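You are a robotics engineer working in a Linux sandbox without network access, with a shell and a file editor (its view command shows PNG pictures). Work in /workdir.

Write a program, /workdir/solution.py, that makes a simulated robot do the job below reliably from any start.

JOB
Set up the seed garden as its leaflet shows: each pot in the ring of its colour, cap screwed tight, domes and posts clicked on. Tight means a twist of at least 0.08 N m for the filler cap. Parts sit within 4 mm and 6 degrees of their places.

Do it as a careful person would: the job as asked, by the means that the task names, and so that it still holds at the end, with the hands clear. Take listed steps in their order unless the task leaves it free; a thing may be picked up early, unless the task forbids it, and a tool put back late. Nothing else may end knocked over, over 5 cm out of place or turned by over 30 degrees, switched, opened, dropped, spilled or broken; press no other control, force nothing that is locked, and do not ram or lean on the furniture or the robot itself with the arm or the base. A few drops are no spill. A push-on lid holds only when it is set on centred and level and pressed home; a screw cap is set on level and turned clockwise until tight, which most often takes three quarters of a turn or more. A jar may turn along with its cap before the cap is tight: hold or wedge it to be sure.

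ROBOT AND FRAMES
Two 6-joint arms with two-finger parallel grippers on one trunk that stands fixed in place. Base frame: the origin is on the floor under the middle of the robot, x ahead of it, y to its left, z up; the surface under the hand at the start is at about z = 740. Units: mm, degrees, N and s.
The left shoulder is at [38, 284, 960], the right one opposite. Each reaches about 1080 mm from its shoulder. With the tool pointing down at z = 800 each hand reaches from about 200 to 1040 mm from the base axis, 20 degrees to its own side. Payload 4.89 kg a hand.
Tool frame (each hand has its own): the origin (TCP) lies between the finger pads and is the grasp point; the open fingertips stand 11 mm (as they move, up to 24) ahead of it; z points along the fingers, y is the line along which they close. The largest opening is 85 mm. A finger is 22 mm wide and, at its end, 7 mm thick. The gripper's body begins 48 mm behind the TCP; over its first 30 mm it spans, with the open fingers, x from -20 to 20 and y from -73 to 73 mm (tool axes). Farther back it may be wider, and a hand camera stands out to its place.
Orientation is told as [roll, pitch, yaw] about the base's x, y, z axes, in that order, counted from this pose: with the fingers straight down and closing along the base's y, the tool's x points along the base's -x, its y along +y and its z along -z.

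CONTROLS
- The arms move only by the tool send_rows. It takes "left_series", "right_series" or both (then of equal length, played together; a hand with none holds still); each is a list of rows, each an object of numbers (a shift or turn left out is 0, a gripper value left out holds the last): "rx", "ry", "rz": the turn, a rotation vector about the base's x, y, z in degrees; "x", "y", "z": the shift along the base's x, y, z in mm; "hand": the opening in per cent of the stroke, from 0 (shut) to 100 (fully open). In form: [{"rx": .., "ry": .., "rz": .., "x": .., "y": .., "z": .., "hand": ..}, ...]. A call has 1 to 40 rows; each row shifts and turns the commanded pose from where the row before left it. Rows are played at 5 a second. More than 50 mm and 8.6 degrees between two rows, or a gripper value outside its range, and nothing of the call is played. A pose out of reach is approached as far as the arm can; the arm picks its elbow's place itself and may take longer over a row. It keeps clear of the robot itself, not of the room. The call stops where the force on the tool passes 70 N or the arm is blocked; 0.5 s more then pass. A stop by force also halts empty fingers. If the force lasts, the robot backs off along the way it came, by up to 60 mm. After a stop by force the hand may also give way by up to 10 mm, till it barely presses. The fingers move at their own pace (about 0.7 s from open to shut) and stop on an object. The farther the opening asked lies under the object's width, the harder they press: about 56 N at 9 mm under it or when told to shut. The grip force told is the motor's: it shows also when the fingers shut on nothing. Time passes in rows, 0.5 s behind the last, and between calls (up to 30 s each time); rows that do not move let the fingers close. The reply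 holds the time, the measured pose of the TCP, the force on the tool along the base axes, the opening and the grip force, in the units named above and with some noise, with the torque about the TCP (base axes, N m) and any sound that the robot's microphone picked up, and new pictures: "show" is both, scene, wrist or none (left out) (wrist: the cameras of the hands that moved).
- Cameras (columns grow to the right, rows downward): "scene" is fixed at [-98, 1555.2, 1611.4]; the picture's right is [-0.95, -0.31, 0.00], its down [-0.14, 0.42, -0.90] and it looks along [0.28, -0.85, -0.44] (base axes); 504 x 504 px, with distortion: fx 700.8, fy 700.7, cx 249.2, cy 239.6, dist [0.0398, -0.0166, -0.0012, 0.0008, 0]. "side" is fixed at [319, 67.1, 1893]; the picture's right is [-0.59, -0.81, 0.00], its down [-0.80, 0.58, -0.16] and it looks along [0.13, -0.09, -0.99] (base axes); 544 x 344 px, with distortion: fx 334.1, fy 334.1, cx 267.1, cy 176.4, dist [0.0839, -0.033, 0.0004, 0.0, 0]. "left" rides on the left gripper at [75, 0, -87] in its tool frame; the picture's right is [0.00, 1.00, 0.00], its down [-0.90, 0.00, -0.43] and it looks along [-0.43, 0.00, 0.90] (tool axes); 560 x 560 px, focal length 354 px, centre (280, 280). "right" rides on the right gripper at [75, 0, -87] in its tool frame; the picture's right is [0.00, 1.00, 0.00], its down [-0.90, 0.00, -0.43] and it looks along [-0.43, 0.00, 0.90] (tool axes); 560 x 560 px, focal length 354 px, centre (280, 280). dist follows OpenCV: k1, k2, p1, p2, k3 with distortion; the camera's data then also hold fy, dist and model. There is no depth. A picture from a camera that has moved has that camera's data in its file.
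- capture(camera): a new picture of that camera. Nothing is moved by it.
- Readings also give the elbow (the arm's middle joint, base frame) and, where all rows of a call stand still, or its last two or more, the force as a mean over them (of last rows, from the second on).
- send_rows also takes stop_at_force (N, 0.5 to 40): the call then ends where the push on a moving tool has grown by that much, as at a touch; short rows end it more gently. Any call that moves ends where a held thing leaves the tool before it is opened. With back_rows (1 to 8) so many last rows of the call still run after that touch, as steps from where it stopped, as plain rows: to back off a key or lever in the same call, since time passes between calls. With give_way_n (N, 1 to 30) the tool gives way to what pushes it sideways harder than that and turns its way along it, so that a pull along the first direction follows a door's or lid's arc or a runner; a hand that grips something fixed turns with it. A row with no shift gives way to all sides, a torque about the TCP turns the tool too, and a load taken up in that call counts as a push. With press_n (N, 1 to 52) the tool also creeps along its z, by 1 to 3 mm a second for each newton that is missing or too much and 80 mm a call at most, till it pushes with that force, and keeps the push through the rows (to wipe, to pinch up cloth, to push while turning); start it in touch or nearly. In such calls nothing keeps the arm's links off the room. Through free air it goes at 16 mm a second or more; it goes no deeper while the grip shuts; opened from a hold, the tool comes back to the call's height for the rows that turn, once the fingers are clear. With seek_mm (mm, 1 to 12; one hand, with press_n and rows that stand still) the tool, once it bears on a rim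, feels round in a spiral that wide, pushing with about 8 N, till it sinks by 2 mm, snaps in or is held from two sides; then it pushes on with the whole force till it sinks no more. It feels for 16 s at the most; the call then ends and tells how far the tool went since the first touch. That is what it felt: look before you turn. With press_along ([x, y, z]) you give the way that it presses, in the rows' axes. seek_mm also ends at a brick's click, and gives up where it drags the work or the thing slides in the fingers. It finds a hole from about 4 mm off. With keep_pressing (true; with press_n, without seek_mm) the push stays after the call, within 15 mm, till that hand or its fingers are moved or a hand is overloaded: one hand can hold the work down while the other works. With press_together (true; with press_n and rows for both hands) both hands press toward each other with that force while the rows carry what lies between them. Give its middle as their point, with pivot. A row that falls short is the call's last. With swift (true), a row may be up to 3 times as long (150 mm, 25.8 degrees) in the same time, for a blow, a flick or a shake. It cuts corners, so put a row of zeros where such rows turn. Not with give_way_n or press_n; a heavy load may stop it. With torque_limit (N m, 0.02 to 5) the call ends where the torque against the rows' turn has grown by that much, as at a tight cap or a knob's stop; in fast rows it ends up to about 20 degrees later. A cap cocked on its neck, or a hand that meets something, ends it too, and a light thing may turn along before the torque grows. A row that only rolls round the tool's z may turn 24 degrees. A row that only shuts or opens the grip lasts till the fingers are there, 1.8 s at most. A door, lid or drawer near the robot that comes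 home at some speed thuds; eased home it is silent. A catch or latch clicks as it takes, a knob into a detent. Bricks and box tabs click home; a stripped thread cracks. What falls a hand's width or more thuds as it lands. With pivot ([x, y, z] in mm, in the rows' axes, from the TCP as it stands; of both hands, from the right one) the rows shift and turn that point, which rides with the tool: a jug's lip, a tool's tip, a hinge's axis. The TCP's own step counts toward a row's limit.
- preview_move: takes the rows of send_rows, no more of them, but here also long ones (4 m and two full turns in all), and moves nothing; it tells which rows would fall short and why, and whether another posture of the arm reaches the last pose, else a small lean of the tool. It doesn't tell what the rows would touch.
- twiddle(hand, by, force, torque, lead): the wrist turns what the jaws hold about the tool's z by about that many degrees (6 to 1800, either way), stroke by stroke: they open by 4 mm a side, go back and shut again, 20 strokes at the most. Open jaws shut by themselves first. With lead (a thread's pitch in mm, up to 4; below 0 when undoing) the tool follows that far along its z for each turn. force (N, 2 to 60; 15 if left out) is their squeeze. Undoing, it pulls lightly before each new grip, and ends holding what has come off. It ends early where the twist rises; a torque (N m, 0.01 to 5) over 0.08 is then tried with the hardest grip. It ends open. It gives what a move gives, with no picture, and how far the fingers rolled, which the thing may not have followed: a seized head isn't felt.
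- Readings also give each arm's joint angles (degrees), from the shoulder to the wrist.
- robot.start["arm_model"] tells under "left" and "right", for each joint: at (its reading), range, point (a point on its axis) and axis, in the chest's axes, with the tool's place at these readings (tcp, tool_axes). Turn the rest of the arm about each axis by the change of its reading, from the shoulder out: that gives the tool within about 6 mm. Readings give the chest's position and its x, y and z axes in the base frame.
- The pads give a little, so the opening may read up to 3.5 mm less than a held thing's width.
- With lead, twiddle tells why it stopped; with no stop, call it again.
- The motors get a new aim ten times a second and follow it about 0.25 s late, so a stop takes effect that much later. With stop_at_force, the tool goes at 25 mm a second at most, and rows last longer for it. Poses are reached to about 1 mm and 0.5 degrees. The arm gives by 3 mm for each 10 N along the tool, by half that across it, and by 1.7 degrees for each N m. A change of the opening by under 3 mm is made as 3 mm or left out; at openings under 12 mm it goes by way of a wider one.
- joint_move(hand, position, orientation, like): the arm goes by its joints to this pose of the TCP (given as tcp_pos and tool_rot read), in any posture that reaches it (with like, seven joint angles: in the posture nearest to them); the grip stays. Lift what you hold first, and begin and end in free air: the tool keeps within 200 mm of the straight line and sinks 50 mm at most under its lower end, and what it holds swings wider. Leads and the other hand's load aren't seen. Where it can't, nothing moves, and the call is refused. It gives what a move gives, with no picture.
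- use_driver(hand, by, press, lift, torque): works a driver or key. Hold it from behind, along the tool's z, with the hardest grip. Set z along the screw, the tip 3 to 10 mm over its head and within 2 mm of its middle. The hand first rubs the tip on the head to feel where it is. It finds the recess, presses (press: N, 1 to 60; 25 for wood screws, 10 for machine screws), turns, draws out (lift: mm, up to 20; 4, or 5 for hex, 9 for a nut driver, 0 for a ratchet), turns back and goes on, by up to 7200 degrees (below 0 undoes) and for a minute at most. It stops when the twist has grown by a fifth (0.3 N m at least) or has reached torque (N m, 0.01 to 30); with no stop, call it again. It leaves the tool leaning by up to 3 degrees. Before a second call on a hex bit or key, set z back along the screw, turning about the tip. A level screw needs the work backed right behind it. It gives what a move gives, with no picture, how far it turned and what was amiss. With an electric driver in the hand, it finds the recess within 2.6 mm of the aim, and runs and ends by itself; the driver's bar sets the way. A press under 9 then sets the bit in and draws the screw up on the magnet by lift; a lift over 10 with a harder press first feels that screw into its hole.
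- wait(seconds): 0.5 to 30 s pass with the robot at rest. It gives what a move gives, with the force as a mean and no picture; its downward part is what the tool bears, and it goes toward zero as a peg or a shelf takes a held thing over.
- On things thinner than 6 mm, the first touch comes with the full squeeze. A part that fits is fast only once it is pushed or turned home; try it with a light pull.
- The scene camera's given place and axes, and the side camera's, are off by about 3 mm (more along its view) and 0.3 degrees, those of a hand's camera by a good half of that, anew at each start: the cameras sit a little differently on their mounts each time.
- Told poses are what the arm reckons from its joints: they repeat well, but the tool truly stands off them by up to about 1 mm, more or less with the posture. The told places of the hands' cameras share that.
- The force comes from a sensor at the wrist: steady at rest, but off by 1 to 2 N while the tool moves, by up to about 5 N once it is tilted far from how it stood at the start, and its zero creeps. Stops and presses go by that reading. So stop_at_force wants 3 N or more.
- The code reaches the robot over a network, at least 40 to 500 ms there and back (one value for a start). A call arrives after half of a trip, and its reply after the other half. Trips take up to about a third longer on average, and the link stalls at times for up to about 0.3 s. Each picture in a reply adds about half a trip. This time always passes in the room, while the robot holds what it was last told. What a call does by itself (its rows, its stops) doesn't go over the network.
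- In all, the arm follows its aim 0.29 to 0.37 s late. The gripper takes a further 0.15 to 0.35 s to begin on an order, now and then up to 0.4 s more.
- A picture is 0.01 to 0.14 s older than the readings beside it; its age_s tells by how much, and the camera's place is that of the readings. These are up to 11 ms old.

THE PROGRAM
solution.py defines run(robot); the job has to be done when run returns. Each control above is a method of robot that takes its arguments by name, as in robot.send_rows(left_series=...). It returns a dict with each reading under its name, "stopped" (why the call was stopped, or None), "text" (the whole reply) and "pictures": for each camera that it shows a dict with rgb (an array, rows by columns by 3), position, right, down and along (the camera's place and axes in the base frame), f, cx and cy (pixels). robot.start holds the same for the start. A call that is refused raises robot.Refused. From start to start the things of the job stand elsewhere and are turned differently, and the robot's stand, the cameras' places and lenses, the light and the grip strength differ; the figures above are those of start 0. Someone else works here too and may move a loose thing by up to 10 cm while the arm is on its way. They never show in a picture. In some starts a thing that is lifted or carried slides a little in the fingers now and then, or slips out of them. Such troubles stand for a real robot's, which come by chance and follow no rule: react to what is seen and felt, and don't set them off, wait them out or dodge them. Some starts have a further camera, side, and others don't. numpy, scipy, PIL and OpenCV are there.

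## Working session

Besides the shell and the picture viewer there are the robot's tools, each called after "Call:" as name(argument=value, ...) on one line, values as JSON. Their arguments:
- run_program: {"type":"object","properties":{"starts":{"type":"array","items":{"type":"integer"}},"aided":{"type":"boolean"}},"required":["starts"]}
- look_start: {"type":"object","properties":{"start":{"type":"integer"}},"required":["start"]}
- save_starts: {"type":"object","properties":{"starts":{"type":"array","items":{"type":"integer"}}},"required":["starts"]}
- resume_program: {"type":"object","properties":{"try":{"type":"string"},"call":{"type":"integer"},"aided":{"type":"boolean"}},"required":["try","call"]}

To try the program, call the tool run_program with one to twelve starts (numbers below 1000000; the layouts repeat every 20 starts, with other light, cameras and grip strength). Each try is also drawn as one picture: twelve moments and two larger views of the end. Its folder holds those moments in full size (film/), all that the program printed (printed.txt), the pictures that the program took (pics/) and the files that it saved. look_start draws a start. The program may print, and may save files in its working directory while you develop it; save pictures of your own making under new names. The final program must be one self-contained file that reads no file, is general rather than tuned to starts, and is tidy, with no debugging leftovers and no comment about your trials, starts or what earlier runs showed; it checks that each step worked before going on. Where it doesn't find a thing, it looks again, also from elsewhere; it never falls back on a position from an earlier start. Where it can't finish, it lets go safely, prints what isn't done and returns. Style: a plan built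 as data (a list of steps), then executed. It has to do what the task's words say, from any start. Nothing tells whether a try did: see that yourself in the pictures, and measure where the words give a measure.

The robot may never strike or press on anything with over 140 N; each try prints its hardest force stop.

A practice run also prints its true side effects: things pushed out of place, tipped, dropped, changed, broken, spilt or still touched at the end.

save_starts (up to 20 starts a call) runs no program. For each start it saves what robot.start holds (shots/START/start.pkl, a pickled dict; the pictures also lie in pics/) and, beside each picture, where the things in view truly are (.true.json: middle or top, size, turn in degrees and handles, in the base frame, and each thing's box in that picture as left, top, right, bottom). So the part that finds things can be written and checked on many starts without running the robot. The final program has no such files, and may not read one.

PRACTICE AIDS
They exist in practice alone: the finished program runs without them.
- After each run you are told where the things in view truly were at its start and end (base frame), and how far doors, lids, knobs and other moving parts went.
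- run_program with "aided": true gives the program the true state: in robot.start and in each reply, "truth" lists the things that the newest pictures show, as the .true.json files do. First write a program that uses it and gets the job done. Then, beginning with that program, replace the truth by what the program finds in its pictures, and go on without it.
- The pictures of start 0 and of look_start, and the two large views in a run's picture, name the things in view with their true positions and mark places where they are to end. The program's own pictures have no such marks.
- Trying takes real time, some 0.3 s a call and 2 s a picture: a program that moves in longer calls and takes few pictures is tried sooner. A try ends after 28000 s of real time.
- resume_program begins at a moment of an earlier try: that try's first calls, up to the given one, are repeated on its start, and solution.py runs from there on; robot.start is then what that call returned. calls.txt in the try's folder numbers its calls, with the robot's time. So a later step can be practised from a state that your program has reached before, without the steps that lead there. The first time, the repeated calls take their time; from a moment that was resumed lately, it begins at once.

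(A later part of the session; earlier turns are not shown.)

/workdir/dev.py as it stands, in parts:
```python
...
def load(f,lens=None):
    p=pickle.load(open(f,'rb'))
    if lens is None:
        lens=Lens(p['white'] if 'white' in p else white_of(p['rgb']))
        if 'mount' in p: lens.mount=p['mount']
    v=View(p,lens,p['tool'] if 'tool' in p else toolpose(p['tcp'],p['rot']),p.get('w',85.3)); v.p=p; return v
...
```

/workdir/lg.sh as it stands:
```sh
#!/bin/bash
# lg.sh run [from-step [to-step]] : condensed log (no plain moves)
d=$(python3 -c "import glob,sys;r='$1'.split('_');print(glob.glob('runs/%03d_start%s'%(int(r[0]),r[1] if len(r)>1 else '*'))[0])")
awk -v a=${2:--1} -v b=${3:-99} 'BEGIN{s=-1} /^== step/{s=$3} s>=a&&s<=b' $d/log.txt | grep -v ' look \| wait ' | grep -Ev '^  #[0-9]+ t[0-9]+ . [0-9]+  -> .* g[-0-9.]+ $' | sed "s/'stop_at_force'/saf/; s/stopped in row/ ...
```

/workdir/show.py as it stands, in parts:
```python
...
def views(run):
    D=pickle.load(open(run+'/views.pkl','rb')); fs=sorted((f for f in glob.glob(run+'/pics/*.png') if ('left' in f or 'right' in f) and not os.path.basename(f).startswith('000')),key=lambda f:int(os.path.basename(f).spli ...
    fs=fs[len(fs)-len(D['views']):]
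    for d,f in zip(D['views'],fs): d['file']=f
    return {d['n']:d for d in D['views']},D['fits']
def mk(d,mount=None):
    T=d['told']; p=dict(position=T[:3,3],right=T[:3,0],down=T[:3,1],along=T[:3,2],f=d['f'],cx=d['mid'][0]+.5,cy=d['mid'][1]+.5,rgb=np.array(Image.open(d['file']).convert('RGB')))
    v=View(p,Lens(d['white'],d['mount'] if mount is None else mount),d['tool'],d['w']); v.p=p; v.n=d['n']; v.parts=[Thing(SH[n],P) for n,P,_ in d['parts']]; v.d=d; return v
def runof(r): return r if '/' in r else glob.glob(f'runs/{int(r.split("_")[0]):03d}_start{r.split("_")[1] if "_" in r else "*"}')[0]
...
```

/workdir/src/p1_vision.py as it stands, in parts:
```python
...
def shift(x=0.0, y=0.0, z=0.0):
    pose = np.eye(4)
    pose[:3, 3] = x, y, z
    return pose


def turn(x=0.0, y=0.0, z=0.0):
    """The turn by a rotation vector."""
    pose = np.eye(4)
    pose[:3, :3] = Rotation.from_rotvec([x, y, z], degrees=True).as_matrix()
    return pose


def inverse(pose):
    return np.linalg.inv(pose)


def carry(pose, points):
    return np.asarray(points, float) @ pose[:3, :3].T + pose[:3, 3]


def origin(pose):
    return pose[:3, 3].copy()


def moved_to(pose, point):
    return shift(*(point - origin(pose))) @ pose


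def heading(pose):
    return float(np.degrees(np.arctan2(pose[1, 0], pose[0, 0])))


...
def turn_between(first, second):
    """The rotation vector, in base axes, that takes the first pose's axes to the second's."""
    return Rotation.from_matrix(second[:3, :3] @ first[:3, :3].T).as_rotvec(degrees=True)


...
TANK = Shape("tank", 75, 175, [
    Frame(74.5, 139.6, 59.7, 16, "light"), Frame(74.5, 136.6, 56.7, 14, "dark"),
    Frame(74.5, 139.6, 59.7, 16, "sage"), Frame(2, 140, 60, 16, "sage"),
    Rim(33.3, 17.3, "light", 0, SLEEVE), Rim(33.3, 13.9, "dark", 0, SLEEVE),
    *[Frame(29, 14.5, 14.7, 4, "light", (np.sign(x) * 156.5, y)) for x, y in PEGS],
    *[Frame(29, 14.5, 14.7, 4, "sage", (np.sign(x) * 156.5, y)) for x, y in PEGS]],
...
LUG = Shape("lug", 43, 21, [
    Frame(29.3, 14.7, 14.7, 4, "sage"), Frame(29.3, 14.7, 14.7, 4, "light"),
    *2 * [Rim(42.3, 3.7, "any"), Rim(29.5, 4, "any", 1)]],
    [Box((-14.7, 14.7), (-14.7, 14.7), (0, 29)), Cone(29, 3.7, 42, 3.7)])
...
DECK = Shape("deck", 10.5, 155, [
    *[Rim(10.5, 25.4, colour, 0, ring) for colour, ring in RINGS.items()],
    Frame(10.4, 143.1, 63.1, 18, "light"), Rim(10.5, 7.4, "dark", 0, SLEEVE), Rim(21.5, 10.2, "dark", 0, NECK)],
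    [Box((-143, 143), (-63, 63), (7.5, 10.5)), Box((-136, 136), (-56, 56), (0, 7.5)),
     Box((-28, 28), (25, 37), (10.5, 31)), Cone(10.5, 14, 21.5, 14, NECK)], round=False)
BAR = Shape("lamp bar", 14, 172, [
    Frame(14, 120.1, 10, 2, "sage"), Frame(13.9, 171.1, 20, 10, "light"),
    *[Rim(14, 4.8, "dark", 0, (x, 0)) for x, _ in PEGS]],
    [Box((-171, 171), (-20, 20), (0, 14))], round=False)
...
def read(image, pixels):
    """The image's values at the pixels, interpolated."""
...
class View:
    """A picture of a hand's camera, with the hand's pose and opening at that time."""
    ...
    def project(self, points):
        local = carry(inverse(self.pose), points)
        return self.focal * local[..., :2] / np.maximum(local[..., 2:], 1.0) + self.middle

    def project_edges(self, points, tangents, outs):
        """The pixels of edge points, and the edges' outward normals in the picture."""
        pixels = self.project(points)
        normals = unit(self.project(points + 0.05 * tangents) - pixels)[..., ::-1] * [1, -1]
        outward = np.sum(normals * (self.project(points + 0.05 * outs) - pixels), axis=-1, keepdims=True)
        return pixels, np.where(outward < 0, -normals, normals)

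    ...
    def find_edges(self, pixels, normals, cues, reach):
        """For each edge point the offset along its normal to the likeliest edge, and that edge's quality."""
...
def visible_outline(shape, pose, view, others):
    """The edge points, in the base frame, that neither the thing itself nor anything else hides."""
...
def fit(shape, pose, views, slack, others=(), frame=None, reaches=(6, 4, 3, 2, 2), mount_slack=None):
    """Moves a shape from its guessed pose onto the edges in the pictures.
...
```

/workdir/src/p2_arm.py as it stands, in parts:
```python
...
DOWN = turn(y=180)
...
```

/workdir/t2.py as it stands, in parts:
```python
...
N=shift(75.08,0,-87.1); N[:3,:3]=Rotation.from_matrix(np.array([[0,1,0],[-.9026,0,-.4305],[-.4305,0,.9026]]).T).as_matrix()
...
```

```bash
cd /workdir && cat > t1.py <<'E'
import sys
exec(open('/workdir/t2.py').read().split("def fingers")[0])
V,F=views(runof('21_12'))
for nm,sh,h,ns in (('tank',TANK,37.5,(3,5,9,33,63)),('deck',DECK,14.5,(7,26)),('bar',BAR,7,(5,9))):
  for n in ns:
    v=mk(V[n],np.eye(4)); v.told=v.tool@N; oth=[p for p in v.parts if p.shape is not sh and p.shape is not LUG]
    tr=[x for x in v.d['truth'] if nm in x['name']]
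    if not tr: continue
    tr=tr[0]
    P=shift(*np.array(tr['centre'])-[0,0,h])@turn(z=tr['yaw'])
    t=fit(sh,P,[v],(8,8,8,2,2,2),oth,reaches=(10,8,6,4,3,2,2))
    print(nm,n,round(heading(v.tool@DOWN)),f'{t.score:.2f}',origin(t.pose)-origin(P),turn_between(P,t.pose),tr)
E
python3 t1.py; python3 - <<'E'
import pickle
for s in (12,112,3):
    S=pickle.load(open(f'/workdir/shots/{s}/start.pkl','rb')); print({k:S[k] for k in S if 'chest' in k or 'tcp' in k or 'rot' in k})
E
```

```text
tank 3 0 0.67 [ 4.82 -3.87 -5.15] [-1.15 -0.66 -0.06] {'name': 'garden tank', 'centre': [726.0, 69.0, 787.0], 'size': [342.0, 120.0, 75.0], 'yaw': -92.0, 'tilt': 0, 'foot_top_z': [750.0, 825.0]}
tank 5 0 0.75 [ 4.17 -2.79 -3.77] [-0.75 -0.34 -0.00] {'name': 'garden tank', 'centre': [726.0, 69.0, 787.0], 'size': [342.0, 120.0, 75.0], 'yaw': -92.0, 'tilt': 0, 'foot_top_z': [750.0, 825.0]}
tank 9 0 0.81 [ 3.27 -1.91 -3.46] [-0.73 -0.27  0.05] {'name': 'garden tank', 'centre': [726.0, 69.0, 787.0], 'size': [342.0, 120.0, 75.0], 'yaw': -92.0, 'tilt': 0, 'foot_top_z': [750.0, 825.0]}
tank 33 -2 0.82 [ 2.58  0.07 -2.10] [-1.30 -0.05 -0.11] {'name': 'garden tank', 'centre': [726.0, 69.0, 787.0], 'size': [342.0, 120.0, 75.0], 'yaw': -92.0, 'tilt': 0, 'foot_top_z': [750.0, 825.0]}
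tank 63 -1 0.77 [ 2.92 -0.67 -1.90] [-1.30 -0.47 -0.16] {'name': 'garden tank', 'centre': [726.0, 69.0, 787.0], 'size': [342.0, 120.0, 75.0], 'yaw': -92.0, 'tilt': 0, 'foot_top_z': [750.0, 825.0]}
deck 7 0 1.00 [ 3.97 -0.87 -5.90] [-0.54 -0.51  0.07] {'name': 'grow deck', 'centre': [676.0, 415.0, 765.0], 'size': [286.0, 126.0, 31.0], 'yaw': -2.0, 'tilt': 0, 'foot_top_z': [750.0, 781.0]}
deck 26 45 0.99 [ 2.69  2.26 -5.79] [-0.41 -0.44 -0.00] {'name': 'grow deck', 'centre': [676.0, 415.0, 765.0], 'size': [286.0, 126.0, 31.0], 'yaw': -2.0, 'tilt': 0, 'foot_top_z': [750.0, 781.0]}
bar 5 0 1.00 [ 3.75 -1.74 -4.62] [-0.53 -0.15  0.00] {'name': 'lamp bar', 'centre': [576.0, 73.0, 757.0], 'size': [342.0, 40.0, 14.0], 'yaw': -92.0, 'tilt': 0, 'foot_top_z': [750.0, 764.0]}
bar 9 0 1.00 [ 3.23 -1.14 -5.27] [-0.51 -0.16  0.03] {'name': 'lamp bar', 'centre': [576.0, 73.0, 757.0], 'size': [342.0, 40.0, 14.0], 'yaw': -92.0, 'tilt': 0, 'foot_top_z': [750.0, 764.0]}
{'left_tcp_pos': [587.0, 223.4, 1079.0], 'left_tool_rot': [-0.4, -0.3, -0.2], 'right_tcp_pos': [533.3, -293.5, 1043.8], 'right_tool_rot': [0.0, -0.1, 0.1], 'chest position': [-0.3, -0.2, 959.9], 'chest axes': [[1.0, 0.0, 0.0], [0.0, 1.0, 0.0], [0.0, 0.0, 1.0]]}
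{'left_tcp_pos': [545.2, 130.2, 1060.4], 'left_tool_rot': [0.0, 0.0, 0.0], 'right_tcp_pos': [648.4, -283.1, 1045.0], 'right_tool_rot': [0.0, 0.0, 0.0], 'chest position': [-0.0, -0.1, 959.9], 'chest axes': [[1.0, 0.0, 0.0], [0.0, 1.0, 0.0], [0.0, 0.0, 1.0]]}
{'left_tcp_pos': [576.8, 204.0, 1088.4], 'left_tool_rot': [0.0, 0.0, 0.0], 'right_tcp_pos': [522.8, -202.2, 1083.7], 'right_tool_rot': [0.0, 0.0, 0.1], 'chest position': [0.0, 0.2, 959.8], 'chest axes': [[1.0, 0.0, 0.0], [0.0, 1.0, 0.0], [0.0, 0.0, 1.0]]}
```

```bash
cd /workdir && cat > t1.py <<'E'
import sys
exec(open('/workdir/t2.py').read().split("def fingers")[0])
from scipy.optimize import least_squares
def finger_mid(vs):
    g=np.max([v.rgb.mean(2) for v in vs],0); m=cv2.GaussianBlur(np.clip(g/0.45,0.5,1).astype(np.float32),(0,0),1.5)
    out=[]
    for r0,r1 in ((150,235),(10,90)):
        X,Y=np.meshgrid(np.arange(90,200.) if r0>100 else np.arange(60,220.),np.arange(r0,r1))
        cs=np.arange(-12,12,.1); e=[np.mean((read(m,np.stack([279.5+c+X,Y],-1))-read(m,np.stack([279.5+c-X,Y],-1)))**2) for c in cs]
        out.append(cs[np.argmin(e)])
    return np.array(out)
def calib(vs,P,oth,skew,nuis=0):
    x=np.zeros(12+3*len(vs)); sc=np.r_[8,8,8,3, 2,2,2,.2,.2,.2, .4*skew,.4*skew,[nuis]*3*len(vs)]
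    def cam(x,i):
        a=x*sc; t=vs[i].tool
        return moved_to(turn(a[10],a[11])@t,origin(t)+a[12+3*i:15+3*i])@N@shift(*a[4:7])@turn(*a[7:10])
    def obj(x): a=x*sc; return shift(*a[:3])@P@turn(z=a[3])
    for reach in (10,8,6,4,3,2,2):
        D=[]
        for i,v in enumerate(vs):
            v.told=cam(x,i); p,t,o,c=visible_outline(DECK,obj(x),v,oth); px,n=v.project_edges(p,t,o); off,q=v.find_edges(px,n,c,reach)
            D.append((carry(inverse(obj(x)),p),px+off[:,None]*n,n,q))
        def res(x):
            r=[]
            for i,(v,(p,px,n,q)) in enumerate(zip(vs,D)):
                v.told=cam(x,i); d=np.sum((v.project(carry(obj(x),p))-px)*n,1); s=max(reach/5,.45)
                r.append(np.sqrt(q)*np.sign(d)*s*np.sqrt(np.log1p((d/s)**2))/0.6)
            return np.concatenate(r+[x])
        x=least_squares(res,x,max_nfev=6).x
    return obj(x),x*sc,np.sqrt(np.mean(res(x)**2))
for r in sys.argv[1:]:
    V,F=views(runof(r))
    for f in F:
        if len(f[0])==5:
            vs=[mk(V[n],np.eye(4)) for n in f[0]]; oth=[p for p in vs[0].parts if p.shape is not DECK]; fm=finger_mid(vs)
            for skew,nuis in ((0,0),(1,0),(1,.2)):
                P,a,rms=calib(vs,shift(*origin(f[2]))@turn(z=heading(f[2])),oth,skew,nuis)
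                tr=[x for x in vs[0].d['truth'] if 'deck' in x['name']][0]
                v=vs[0]; v.told=v.tool@N@shift(*a[4:7])@turn(*a[7:10]); c=v.project(carry(v.tool,[[0,0,-5.],[0,0,-45.]]))[:,0]-279.5
                print(r,v.d['side'][0],skew,nuis,f'{rms:.3f}','T',np.array(tr['centre'])-carry(P,[0,0,14.5]),f"dh {tr['yaw']-heading(P):.1f}",a[4:7],a[7:10],'skew',a[10:12],'fing',fm-c)
E
time python3 t1.py 21_12 21_3 21_4 21_6 15_5 19_2
```

```text
21_12 l 0 0 0.558 T [-1.25  0.24  0.98] dh -0.1 [-2.60 -1.17 -4.35] [-0.23  0.31  0.06] skew [0.00 0.00] fing [-18.51 -22.64]
21_12 l 1 0 0.418 T [ 0.25 -1.25  0.62] dh -0.2 [-0.81  0.82 -4.04] [ 0.14  0.03 -0.13] skew [0.43 0.40] fing [-14.16 -15.13]
21_12 l 1 0.2 0.285 T [ 0.36 -0.95  0.60] dh -0.5 [-2.12  0.00 -4.26] [-0.03  0.34 -0.33] skew [0.35 0.44] fing [-16.03 -18.55]
21_3 l 0 0 0.305 T [-0.39  0.05 -0.48] dh 0.4 [ 1.79  0.24 -4.05] [-0.14 -0.15 -0.09] skew [0.00 0.00] fing [-7.07  1.90]
21_3 l 1 0 0.293 T [-0.44  0.42 -0.47] dh 0.3 [ 1.73 -0.25 -4.14] [-0.23 -0.14 -0.09] skew [-0.11 -0.01] fing [-7.18  1.69]
21_3 l 1 0.2 0.254 T [-0.37  0.20 -0.45] dh 0.3 [ 1.37  0.29 -3.96] [-0.12 -0.07 -0.10] skew [-0.04  0.00] fing [-7.86  0.50]
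21_3 r 0 0 0.718 T [ 0.29 -0.43 -0.09] dh 0.1 [-1.14  0.46 -0.24] [ 0.14  0.18 -0.13] skew [0.00 0.00] fing [-14.41 -16.01]
21_3 r 1 0 0.711 T [ 0.70 -0.25 -0.30] dh 0.2 [-1.33  0.33 -0.41] [ 0.09  0.21 -0.05] skew [-0.07  0.17] fing [-15.02 -17.16]
21_3 r 1 0.2 0.700 T [ 0.95 -0.25 -0.44] dh 0.1 [-1.03  0.07 -0.37] [ 0.04  0.15 -0.09] skew [-0.07  0.24] fing [-14.34 -15.87]
21_4 l 0 0 0.422 T [-0.08  0.08  0.20] dh 0.4 [1.62 0.04 2.11] [ 0.02  0.04 -0.20] skew [0.00 0.00] fing [-5.84 19.80]
21_4 l 1 0 0.404 T [-0.07 -0.62  0.17] dh 0.4 [1.57 0.96 2.27] [ 0.20  0.07 -0.24] skew [0.19 0.00] fing [-5.81 19.84]
21_4 l 1 0.2 0.318 T [-0.02  0.04  0.30] dh 0.5 [1.62 0.13 2.28] [ 0.05  0.03 -0.15] skew [0.01 0.02] fing [-6.03 19.49]
21_4 r 0 0 0.686 T [-0.17  0.01 -0.75] dh 0.2 [ 0.42  1.41 -0.88] [ 0.04 -0.03 -0.02] skew [0.00 0.00] fing [-10.80 -10.04]
21_4 r 1 0 0.680 T [ 0.09  0.19 -0.84] dh 0.2 [ 0.39  1.29 -0.95] [ 0.01 -0.02 -0.04] skew [-0.07  0.11] fing [-10.73  -9.97]
21_4 r 1 0.2 0.669 T [ 0.55  0.14 -0.80] dh 0.2 [ 0.29  1.11 -0.78] [-0.01  0.01 -0.10] skew [-0.06  0.25] fing [-10.78 -10.06]
21_6 l 0 0 0.500 T [-0.10 -0.31 -0.26] dh -0.5 [ 0.34 -1.87  1.41] [-0.01  0.03 -0.12] skew [0.00 0.00] fing [-10.46   8.24]
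21_6 l 1 0 0.499 T [-0.05 -0.27 -0.26] dh -0.5 [ 0.39 -1.93  1.40] [-0.02  0.02 -0.11] skew [-0.01  0.01] fing [-10.35   8.43]
21_6 l 1 0.2 0.491 T [-0.08 -0.07 -0.18] dh -0.5 [ 0.49 -1.63  1.68] [ 0.05 -0.01 -0.08] skew [-0.08  0.00] fing [-10.27   8.60]
21_6 r 0 0 0.326 T [-0.17  0.02 -0.51] dh 0.2 [-0.45 -0.51  3.92] [-0.05 -0.11 -0.14] skew [0.00 0.00] fing [-13.96 -14.42]
21_6 r 1 0 0.324 T [-0.14 -0.05 -0.52] dh 0.2 [-0.44 -0.49  3.91] [-0.05 -0.12 -0.13] skew [0.03 0.01] fing [-13.98 -14.45]
21_6 r 1 0.2 0.263 T [ 0.01  0.03 -0.47] dh 0.2 [-0.83 -0.16  3.95] [ 0.02 -0.04 -0.11] skew [0.00 0.06] fing [-14.88 -16.14]
15_5 l 0 0 0.292 T [ 0.32 -0.30 -0.42] dh -0.5 [-3.04  0.86  0.33] [ 0.16  0.18 -0.27] skew [0.00 0.00] fing [-20.52  -1.20]
15_5 l 1 0 0.278 T [ 0.41  0.05 -0.41] dh -0.5 [-2.94  0.43  0.25] [ 0.08  0.15 -0.24] skew [-0.10  0.03] fing [-20.42  -1.00]
15_5 l 1 0.2 0.253 T [ 0.30 -0.15 -0.37] dh -0.3 [-2.44  0.23  0.28] [ 0.04  0.02 -0.12] skew [-0.04  0.00] fing [-19.77   0.24]
15_5 r 0 0 0.312 T [-0.11 -0.22 -0.10] dh 0.4 [-1.13 -0.30 -0.14] [-0.03 -0.04 -0.15] skew [0.00 0.00] fing [-15.70 -17.24]
15_5 r 1 0 0.300 T [-0.27 -0.31 -0.05] dh 0.4 [-1.13 -0.28 -0.12] [-0.02 -0.04 -0.13] skew [ 0.03 -0.06] fing [-15.78 -17.38]
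15_5 r 1 0.2 0.280 T [-0.22 -0.32 -0.04] dh 0.4 [-0.85 -0.26 -0.10] [-0.01 -0.10 -0.16] skew [ 0.04 -0.04] fing [-15.13 -16.19]
19_2 l 0 0 0.273 T [-0.05  0.08  0.41] dh -0.5 [ 0.05  0.05 -0.46] [ 0.06 -0.07  0.07] skew [0.00 0.00] fing [11.48 11.40]
19_2 l 1 0 0.269 T [-0.19 -0.06  0.41] dh -0.6 [-0.12  0.23 -0.43] [ 0.09 -0.03  0.02] skew [ 0.04 -0.04] fing [11.30 11.05]
19_2 l 1 0.2 0.242 T [-0.20 -0.17  0.35] dh -0.5 [-0.31 -0.23 -0.65] [-0.01 -0.00  0.05] skew [ 0.08 -0.03] fing [10.76 10.12]
19_2 r 0 0 0.403 T [-0.58  0.10 -0.41] dh -0.3 [ 1.31  1.27 -0.34] [-0.05 -0.06  0.09] skew [0.00 0.00] fing [-8.21 -6.23]
19_2 r 1 0 0.401 T [-0.48  0.14 -0.45] dh -0.3 [ 1.34  1.26 -0.37] [-0.06 -0.06  0.07] skew [-0.02  0.04] fing [-8.07 -5.97]
19_2 r 1 0.2 0.384 T [-0.19  0.09 -0.30] dh -0.4 [ 0.84  1.31 -0.21] [-0.03  0.05  0.04] skew [-0.01  0.13] fing [-8.97 -7.64]
real	0m59.203s
user	0m58.773s
sys	0m0.205s
```

```bash
cd /workdir && cat > m0.py <<'E'
import sys
exec(open('/workdir/t2.py').read().split("def fingers")[0])
ims=[]
for r in sys.argv[1:]:
    V,F=views(runof(r))
    for f in F:
        if len(f[0])==5:
            vs=[mk(V[n],np.eye(4)) for n in V if V[n]['side']==V[f[0][0]]['side'] and V[n]['w']>84]
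            g=np.max([v.rgb for v in vs],0)[:300]; ims.append((g**.7*255).astype(np.uint8))
Image.fromarray(np.concatenate([np.concatenate(ims[i:i+2],1) for i in range(0,len(ims)-1,2)],0)).save('t.png')
E
python3 m0.py 21_12 21_3 21_4 19_2
```

```text
(no output)
```

View /workdir/t.png

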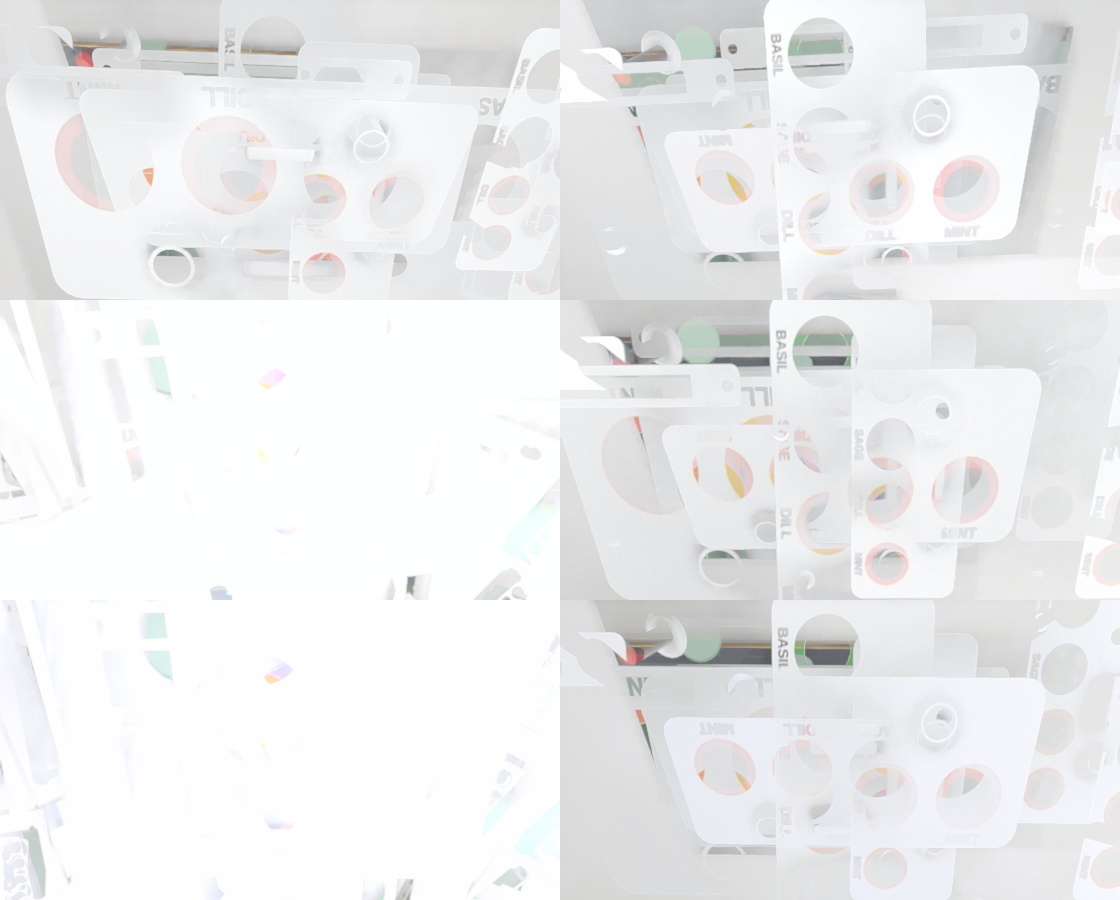

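```bash
cd /workdir && sed -i 's/for r0,r1 in ((150,235),(10,90)):/for r0,r1 in ((335,410),(470,550)):/; s/if r0>100 else/if r0<400 else/; s/((0,0),(1,0),(1,.2))/((0,0),(1,0),(1,.2),(1,.5))/' t1.py && python3 t1.py 21_12 21_3 21_4 21_6 15_5 19_2 | cut -c1-175
```

```text
21_12 l 0 0 0.558 T [-1.25  0.24  0.98] dh -0.1 [-2.60 -1.17 -4.35] [-0.23  0.31  0.06] skew [0.00 0.00] fing [-3.21 -3.14]
21_12 l 1 0 0.418 T [ 0.25 -1.25  0.62] dh -0.2 [-0.81  0.82 -4.04] [ 0.14  0.03 -0.13] skew [0.43 0.40] fing [1.14 4.37]
21_12 l 1 0.2 0.285 T [ 0.36 -0.95  0.60] dh -0.5 [-2.12  0.00 -4.26] [-0.03  0.34 -0.33] skew [0.35 0.44] fing [-0.73  0.95]
21_12 l 1 0.5 0.265 T [ 0.42 -0.87  1.16] dh -0.5 [-2.22 -0.34 -3.78] [-0.04  0.38 -0.37] skew [0.32 0.44] fing [-0.81  0.77]
21_3 l 0 0 0.305 T [-0.39  0.05 -0.48] dh 0.4 [ 1.79  0.24 -4.05] [-0.14 -0.15 -0.09] skew [0.00 0.00] fing [ 0.93 -0.20]
21_3 l 1 0 0.293 T [-0.44  0.42 -0.47] dh 0.3 [ 1.73 -0.25 -4.14] [-0.23 -0.14 -0.09] skew [-0.11 -0.01] fing [ 0.82 -0.41]
21_3 l 1 0.2 0.254 T [-0.37  0.20 -0.45] dh 0.3 [ 1.37  0.29 -3.96] [-0.12 -0.07 -0.10] skew [-0.04  0.00] fing [ 0.14 -1.60]
21_3 l 1 0.5 0.248 T [-0.32  0.17  0.08] dh 0.3 [ 1.33  0.10 -3.45] [-0.10 -0.06 -0.10] skew [-0.03  0.01] fing [ 0.05 -1.72]
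21_3 r 0 0 0.718 T [ 0.29 -0.43 -0.09] dh 0.1 [-1.14  0.46 -0.24] [ 0.14  0.18 -0.13] skew [0.00 0.00] fing [-1.31 -1.71]
21_3 r 1 0 0.711 T [ 0.70 -0.25 -0.30] dh 0.2 [-1.33  0.33 -0.41] [ 0.09  0.21 -0.05] skew [-0.07  0.17] fing [-1.92 -2.86]
21_3 r 1 0.2 0.700 T [ 0.95 -0.25 -0.44] dh 0.1 [-1.03  0.07 -0.37] [ 0.04  0.15 -0.09] skew [-0.07  0.24] fing [-1.24 -1.57]
21_3 r 1 0.5 0.692 T [ 1.42 -0.29 -0.33] dh 0.1 [-0.80 -0.18 -0.20] [ 0.01  0.09 -0.11] skew [-0.05  0.39] fing [-0.75 -0.63]
21_4 l 0 0 0.422 T [-0.08  0.08  0.20] dh 0.4 [1.62 0.04 2.11] [ 0.02  0.04 -0.20] skew [0.00 0.00] fing [ 0.26 -0.60]
21_4 l 1 0 0.404 T [-0.07 -0.62  0.17] dh 0.4 [1.57 0.96 2.27] [ 0.20  0.07 -0.24] skew [0.19 0.00] fing [ 0.29 -0.56]
21_4 l 1 0.2 0.318 T [-0.02  0.04  0.30] dh 0.5 [1.62 0.13 2.28] [ 0.05  0.03 -0.15] skew [0.01 0.02] fing [ 0.07 -0.91]
21_4 l 1 0.5 0.309 T [-0.03  0.14  0.05] dh 0.5 [1.59 0.19 2.04] [ 0.04  0.03 -0.15] skew [-0.02  0.02] fing [-0.02 -1.08]
21_4 r 0 0 0.686 T [-0.17  0.01 -0.75] dh 0.2 [ 0.42  1.41 -0.88] [ 0.04 -0.03 -0.02] skew [0.00 0.00] fing [1.80 3.26]
21_4 r 1 0 0.680 T [ 0.09  0.19 -0.84] dh 0.2 [ 0.39  1.29 -0.95] [ 0.01 -0.02 -0.04] skew [-0.07  0.11] fing [1.87 3.33]
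21_4 r 1 0.2 0.669 T [ 0.55  0.14 -0.80] dh 0.2 [ 0.29  1.11 -0.78] [-0.01  0.01 -0.10] skew [-0.06  0.25] fing [1.82 3.24]
21_4 r 1 0.5 0.659 T [ 1.31  0.09 -0.62] dh 0.1 [ 0.19  0.86 -0.53] [-0.03  0.03 -0.10] skew [-0.04  0.49] fing [1.58 2.84]
21_6 l 0 0 0.500 T [-0.10 -0.31 -0.26] dh -0.5 [ 0.34 -1.87  1.41] [-0.01  0.03 -0.12] skew [0.00 0.00] fing [-0.06 -0.56]
21_6 l 1 0 0.499 T [-0.05 -0.27 -0.26] dh -0.5 [ 0.39 -1.93  1.40] [-0.02  0.02 -0.11] skew [-0.01  0.01] fing [ 0.05 -0.37]
21_6 l 1 0.2 0.491 T [-0.08 -0.07 -0.18] dh -0.5 [ 0.49 -1.63  1.68] [ 0.05 -0.01 -0.08] skew [-0.08  0.00] fing [ 0.13 -0.20]
21_6 l 1 0.5 0.486 T [-0.11  0.09 -0.43] dh -0.5 [ 0.49 -1.34  1.52] [ 0.08 -0.01 -0.08] skew [-0.13  0.00] fing [ 0.15 -0.16]
21_6 r 0 0 0.326 T [-0.17  0.02 -0.51] dh 0.2 [-0.45 -0.51  3.92] [-0.05 -0.11 -0.14] skew [0.00 0.00] fing [0.94 1.78]
21_6 r 1 0 0.324 T [-0.14 -0.05 -0.52] dh 0.2 [-0.44 -0.49  3.91] [-0.05 -0.12 -0.13] skew [0.03 0.01] fing [0.92 1.75]
21_6 r 1 0.2 0.263 T [ 0.01  0.03 -0.47] dh 0.2 [-0.83 -0.16  3.95] [ 0.02 -0.04 -0.11] skew [0.00 0.06] fing [0.02 0.06]
21_6 r 1 0.5 0.256 T [ 0.03  0.03 -1.02] dh 0.1 [-0.91  0.13  3.46] [ 0.03 -0.01 -0.12] skew [0.00 0.08] fing [-0.08 -0.15]
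15_5 l 0 0 0.292 T [ 0.32 -0.30 -0.42] dh -0.5 [-3.04  0.86  0.33] [ 0.16  0.18 -0.27] skew [0.00 0.00] fing [-0.92 -1.20]
15_5 l 1 0 0.278 T [ 0.41  0.05 -0.41] dh -0.5 [-2.94  0.43  0.25] [ 0.08  0.15 -0.24] skew [-0.10  0.03] fing [-0.82 -1.00]
15_5 l 1 0.2 0.253 T [ 0.30 -0.15 -0.37] dh -0.3 [-2.44  0.23  0.28] [ 0.04  0.02 -0.12] skew [-0.04  0.00] fing [-0.17  0.24]
15_5 l 1 0.5 0.248 T [ 0.28 -0.24 -0.39] dh -0.3 [-2.36  0.16  0.25] [ 0.03  0.01 -0.11] skew [-0.01 -0.00] fing [-0.01  0.51]
15_5 r 0 0 0.312 T [-0.11 -0.22 -0.10] dh 0.4 [-1.13 -0.30 -0.14] [-0.03 -0.04 -0.15] skew [0.00 0.00] fing [-0.50  0.66]
15_5 r 1 0 0.300 T [-0.27 -0.31 -0.05] dh 0.4 [-1.13 -0.28 -0.12] [-0.02 -0.04 -0.13] skew [ 0.03 -0.06] fing [-0.58  0.52]
15_5 r 1 0.2 0.280 T [-0.22 -0.32 -0.04] dh 0.4 [-0.85 -0.26 -0.10] [-0.01 -0.10 -0.16] skew [ 0.04 -0.04] fing [0.07 1.71]
15_5 r 1 0.5 0.274 T [-0.17 -0.32 -0.04] dh 0.4 [-0.78 -0.25 -0.09] [-0.01 -0.11 -0.15] skew [ 0.04 -0.02] fing [0.21 1.97]
19_2 l 0 0 0.273 T [-0.05  0.08  0.41] dh -0.5 [ 0.05  0.05 -0.46] [ 0.06 -0.07  0.07] skew [0.00 0.00] fing [0.58 1.50]
19_2 l 1 0 0.269 T [-0.19 -0.06  0.41] dh -0.6 [-0.12  0.23 -0.43] [ 0.09 -0.03  0.02] skew [ 0.04 -0.04] fing [0.40 1.15]
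19_2 l 1 0.2 0.242 T [-0.20 -0.17  0.35] dh -0.5 [-0.31 -0.23 -0.65] [-0.01 -0.00  0.05] skew [ 0.08 -0.03] fing [-0.14  0.22]
19_2 l 1 0.5 0.238 T [-0.20 -0.24  0.40] dh -0.5 [-0.33 -0.36 -0.64] [-0.04  0.00  0.05] skew [ 0.10 -0.03] fing [-0.16  0.17]
19_2 r 0 0 0.403 T [-0.58  0.10 -0.41] dh -0.3 [ 1.31  1.27 -0.34] [-0.05 -0.06  0.09] skew [0.00 0.00] fing [1.19 1.47]
19_2 r 1 0 0.401 T [-0.48  0.14 -0.45] dh -0.3 [ 1.34  1.26 -0.37] [-0.06 -0.06  0.07] skew [-0.02  0.04] fing [1.33 1.73]
19_2 r 1 0.2 0.384 T [-0.19  0.09 -0.30] dh -0.4 [ 0.84  1.31 -0.21] [-0.03  0.05  0.04] skew [-0.01  0.13] fing [0.43 0.06]
19_2 r 1 0.5 0.377 T [ 0.03  0.08 -0.16] dh -0.4 [ 0.67  1.25 -0.08] [-0.03  0.09  0.02] skew [-0.01  0.20] fing [ 0.13 -0.49]
```

```bash
cd /workdir && cat > m0.py <<'E'
import sys
exec(open('/workdir/t2.py').read().split("def fingers")[0])
for r in sys.argv[1:]:
    V,F=views(runof(r))
    f=[f for f in F if len(f[0])==5][-1]; print(r,f[0],turn_between(turn(z=heading(f[2])),f[2]))
    for n in V:
        if n>f[0][-1]+150 or n<55: continue
        v=mk(V[n]); v.told=v.tool@N; oth=[p for p in v.parts if p.shape is not DECK]; P=[p for p in v.parts if p.shape is DECK][0].pose
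        if len(visible_outline(DECK,P,v,oth)[0])<200: continue
        t=fit(DECK,P,[v],(8,8,8,2,2,2),oth,reaches=(6,4,3,2,2))
        print(' ',n,v.d['side'][0],v.d['step'],round(heading(v.tool@DOWN)),f'{t.score:.2f}',origin(t.pose)-origin(P),turn_between(P,t.pose))
E
python3 m0.py 21_4 | head -24; ./lg.sh 21_4 3 3 | grep mount
```

```text
21_4 [126, 128, 130, 132, 134] [-0.00 -0.69  0.00]
  61 l 1 -90 0.97 [ 0.93  0.62 -0.24] [-0.01 -0.63  0.05]
  128 r 3 90 0.89 [ 0.68  1.31 -1.03] [-0.12 -2.20 -0.06]
  130 r 3 0 0.91 [-0.59  1.30 -0.24] [-0.03 -0.48  0.03]
  132 r 3 -90 0.93 [ 0.29  2.43 -0.18] [ 0.14 -2.07 -0.06]
  193 r 5 -44 0.91 [ 0.45 -0.39 -0.03] [0.06 0.25 0.00]
  242 r 8 1 0.84 [ 1.46 -0.21  0.00] [-0.03  0.27  0.07]
  252 r 8 1 0.82 [ 0.23 -0.22  0.09] [0.04 0.24 0.03]
  262 r 9 1 0.75 [ 1.14 -0.45  0.31] [ 0.04 -0.15  0.10]
  273 r 9 1 0.78 [ 0.31 -0.21  0.23] [ 0.06 -0.00 -0.05]
  283 r 10 1 0.85 [ 0.67 -0.36  0.84] [-0.02  0.02 -0.05]
     fit deck [126, 128, 130, 132, 134] 0.93 [512.6 43.4 818.7] h-89.0 l0.7 d[0.1 -0.7 1.1] mount [-0.20 1.05 -0.55][-0.02 0.15 -0.19]
```

```bash
cd /workdir && python3 show.py 21_4 t.png 500 3 126c 128c 130c 132c 134c 61c
```

```text
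(no output)
```

View /workdir/t.png

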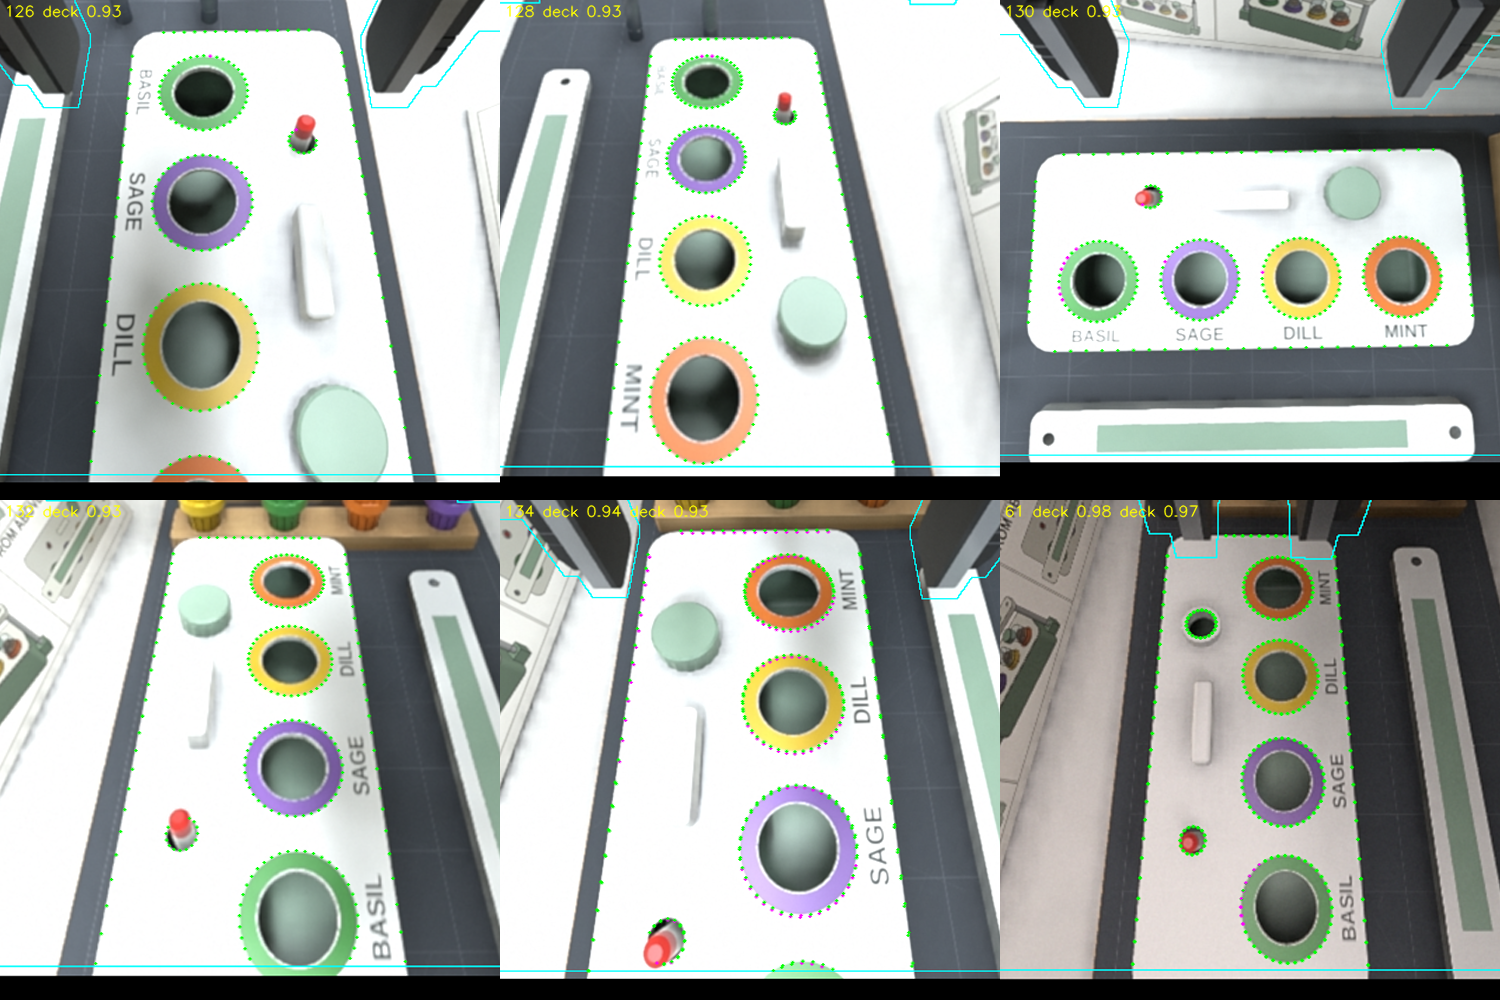

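```bash
cd /workdir && python3 - <<'E'
s=open('t1.py').read()
s=s.replace("for r in sys.argv[1:]:","""_fe=View.find_edges
def fe(self,px,n,c,reach):
    off,q=_fe(self,px,n,c,reach)
    i,o=(np.clip((read(self.rgb,px+(off+s*3)[:,None]*n).min(axis=1)-0.93)/0.06,0,1) for s in (-1,1))
    return off+BETA*(o-i),q
View.find_edges=fe
for r in sys.argv[1:]:""").replace("for skew,nuis in ((0,0),(1,0),(1,.2),(1,.5)):","for skew,nuis,BETA in ((1,.3,0),(1,.3,.4),(1,.3,.7),(1,.3,1)):").replace("skew,nuis,f'","BETA,f'").replace("if len(f[0])==5:","if len(f[0])==5 and f[0][0]>60:")
open('m1.py','w').write(s)
E
python3 m1.py 21_3 21_4 19_2 21_6 | cut -c1-175
```

```text
21_3 r 0 0.696 T [ 1.14 -0.28 -0.40] dh 0.1 [-0.93 -0.07 -0.30] [ 0.02  0.12 -0.10] skew [-0.06  0.30] fing [-1.02 -1.15]
21_3 r 0.4 0.456 T [ 0.90 -0.22  0.42] dh 0.2 [-0.59 -0.36 -0.04] [-0.01  0.04 -0.04] skew [-0.04  0.21] fing [-0.52 -0.23]
21_3 r 0.7 0.370 T [ 0.17 -0.31  0.59] dh 0.2 [-0.65 -0.27 -0.09] [ 0.01  0.06 -0.01] skew [-0.02 -0.04] fing [-0.67 -0.55]
21_3 r 1 0.507 T [-0.80 -0.44  0.70] dh 0.2 [-0.81  0.01 -0.20] [ 0.06  0.09 -0.00] skew [ 0.03 -0.35] fing [-1.02 -1.20]
21_4 r 0 0.664 T [ 0.87  0.12 -0.75] dh 0.2 [ 0.24  1.00 -0.68] [-0.03  0.02 -0.10] skew [-0.05  0.35] fing [1.69 3.03]
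21_4 r 0.4 0.407 T [0.48 0.12 0.01] dh 0.2 [ 0.13  0.77 -0.51] [-0.04  0.03 -0.01] skew [-0.01  0.21] fing [1.21 2.16]
21_4 r 0.7 0.331 T [-0.25  0.09  0.18] dh 0.2 [-0.14  0.76 -0.48] [-0.04  0.08  0.01] skew [ 0.00 -0.03] fing [0.63 1.07]
21_4 r 1 0.507 T [-1.38  0.07  0.34] dh 0.2 [-0.32  0.76 -0.49] [-0.04  0.12  0.00] skew [ 0.02 -0.41] fing [0.32 0.48]
19_2 r 0 0.382 T [-0.08  0.08 -0.26] dh -0.4 [ 0.74  1.29 -0.17] [-0.03  0.08  0.03] skew [-0.01  0.16] fing [ 0.25 -0.27]
19_2 r 0.4 0.350 T [-0.35  0.01 -0.17] dh -0.5 [ 0.56  1.35 -0.17] [-0.02  0.12  0.00] skew [0.01 0.07] fing [ 0.01 -0.75]
19_2 r 0.7 0.365 T [-0.49 -0.03 -0.12] dh -0.5 [ 0.53  1.36 -0.19] [-0.01  0.14 -0.03] skew [0.02 0.02] fing [ 0.07 -0.65]
19_2 r 1 0.402 T [-0.58 -0.07 -0.08] dh -0.5 [ 0.56  1.35 -0.21] [-0.01  0.14 -0.04] skew [ 0.04 -0.02] fing [ 0.16 -0.50]
21_6 r 0 0.258 T [ 0.03  0.03 -0.62] dh 0.2 [-0.88 -0.07  3.82] [ 0.03 -0.02 -0.12] skew [0.00 0.07] fing [-0.06 -0.10]
21_6 r 0.4 0.285 T [-0.31 -0.02 -0.59] dh 0.2 [-0.96 -0.09  3.79] [ 0.02 -0.03 -0.03] skew [ 0.03 -0.05] fing [-0.53 -0.94]
21_6 r 0.7 0.349 T [-0.46 -0.04 -0.57] dh 0.3 [-0.98 -0.13  3.76] [ 0.01 -0.04  0.01] skew [ 0.04 -0.09] fing [-0.74 -1.31]
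21_6 r 1 0.410 T [-0.46 -0.04 -0.57] dh 0.3 [-0.93 -0.17  3.76] [ 0.01 -0.05  0.02] skew [ 0.04 -0.09] fing [-0.67 -1.17]
```

```bash
cd /workdir && cat > solution.py <<'E'
def run(robot):
    def show(tag,r): print(tag, r["time_s"], r["left_tcp_pos"], r["left_tool_rot"], r["left_force"], r["left_wrist_torque"], [l for l in r["text"].split("\n") if not l.startswith(("left_","right_","chest","time"))])
    show("s",robot.start)
    show("seek",robot.send_rows(left_series=[{"x":0}]*3,press_n=10,press_along=[0,0,-1],seek_mm=6))
    show("press",robot.send_rows(left_series=[{"x":0}]*7,press_n=10,press_along=[0,0,-1],give_way_n=2))
    show("open",robot.send_rows(left_series=[{"hand":30},{"x":0},{"x":0}]))
E
```

```text
(no output)
```

Call:
resume_program(try="021_start12", call=79)

```text
start 12: the program ran to its end; ended at 221 s after 3 calls; force stops 0; side effects: none; picture: runs/022_start12/film.png
truly, at the start (base frame, mm): garden tank middle [726.0, 69.0, 787.0], turned -92.0 degrees; level float middle [788.0, 295.0, 790.0], turned -92.0 degrees; grow deck middle [676.0, 415.0, 765.0], turned -2.0 degrees; green net pot middle [697.0, -165.0, 780.0], turned -92.0 degrees; seed sponge middle [543.0, -231.0, 783.0], turned -92.0 degrees; purple net pot middle [545.0, -161.0, 780.0], turned -92.0 degrees; seed sponge middle [619.0, -233.0, 783.0], turned -92.0 degrees; yellow net pot middle [773.0, -168.0, 780.0], turned -92.0 degrees; seed sponge middle [695.0, -235.0, 783.0], turned -92.0 degrees; orange net pot middle [621.0, -163.0, 780.0], turned -92.0 degrees; seed sponge middle [771.0, -238.0, 783.0], turned -92.0 degrees; lamp bar middle [576.0, 73.0, 757.0], turned -92.0 degrees; filler cap middle [568.0, 302.0, 758.0], turned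 -92.0 degrees; sprouting dome middle [541.0, -301.0, 765.0], turned -92.0 degrees; sprouting dome middle [617.0, -303.0, 765.0], turned -92.0 degrees; sprouting dome middle [693.0, -305.0, 765.0], turned -92.0 degrees
truly, at the end (base frame, mm): garden tank middle [725.0, 68.0, 787.0], turned -92.0 degrees; level float middle [762.0, 133.0, 812.0], turned -136.0 degrees; grow deck middle [723.0, 69.0, 833.0], turned -92.0 degrees; green net pot middle [697.0, -165.0, 780.0], turned -92.0 degrees; seed sponge middle [543.0, -231.0, 783.0], turned -92.0 degrees; purple net pot middle [545.0, -161.0, 780.0], turned -92.0 degrees; seed sponge middle [619.0, -233.0, 783.0], turned -92.0 degrees; yellow net pot middle [773.0, -168.0, 780.0], turned -92.0 degrees; seed sponge middle [695.0, -235.0, 783.0], turned -92.0 degrees; orange net pot middle [621.0, -163.0, 780.0], turned -92.0 degrees; seed sponge middle [771.0, -238.0, 783.0], turned -92.0 degrees; lamp bar middle [576.0, 73.0, 757.0], turned -92.0 degrees; filler cap middle [568.0, 302.0, 758.0], turned -92.0 degrees; sprouting dome middle [541.0, -301.0, 765.0], turned -92.0 degrees; sprouting dome middle [617.0, -303.0, 765.0], turned -92.0 degrees; sprouting dome middle [693.0, -305.0, 765.0], turned -92.0 degrees
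s 206.2 [756.7, 62.3, 860.1] [0.3, -0.6, -91.9] [-1.8, 1.2, 7.6] [0.32, -0.08, 0.02] ["left joints allow a turn about the tool's z of: [100.0, -250.0]"]
seek 216.0 [753.7, 67.0, 856.2] [0.4, -1.1, -92.8] [0.5, 0.3, -1.4] [-0.13, 0.09, 0.0] ["left joints allow a turn about the tool's z of: [100.0, -250.0]", 'the left tool went since the first touch: [-3.3, 4.6, -3.7]', 'stopped in row 3 (left hand): it sank and bears again, or is held from two sides; the commanded pose is now the measured one']
press 218.2 [754.1, 66.9, 856.1] [0.3, -1.1, -92.7] [0.7, -1.6, 7.6] [0.08, -0.13, 0.01] ["left joints allow a turn about the tool's z of: [100.0, -250.0]"]
open 220.9 [754.0, 66.9, 856.1] [0.3, -1.1, -92.7] [-0.1, -0.2, -0.8] [0.02, -0.02, -0.01] ["left joints allow a turn about the tool's z of: [100.0, -250.0]"]
```

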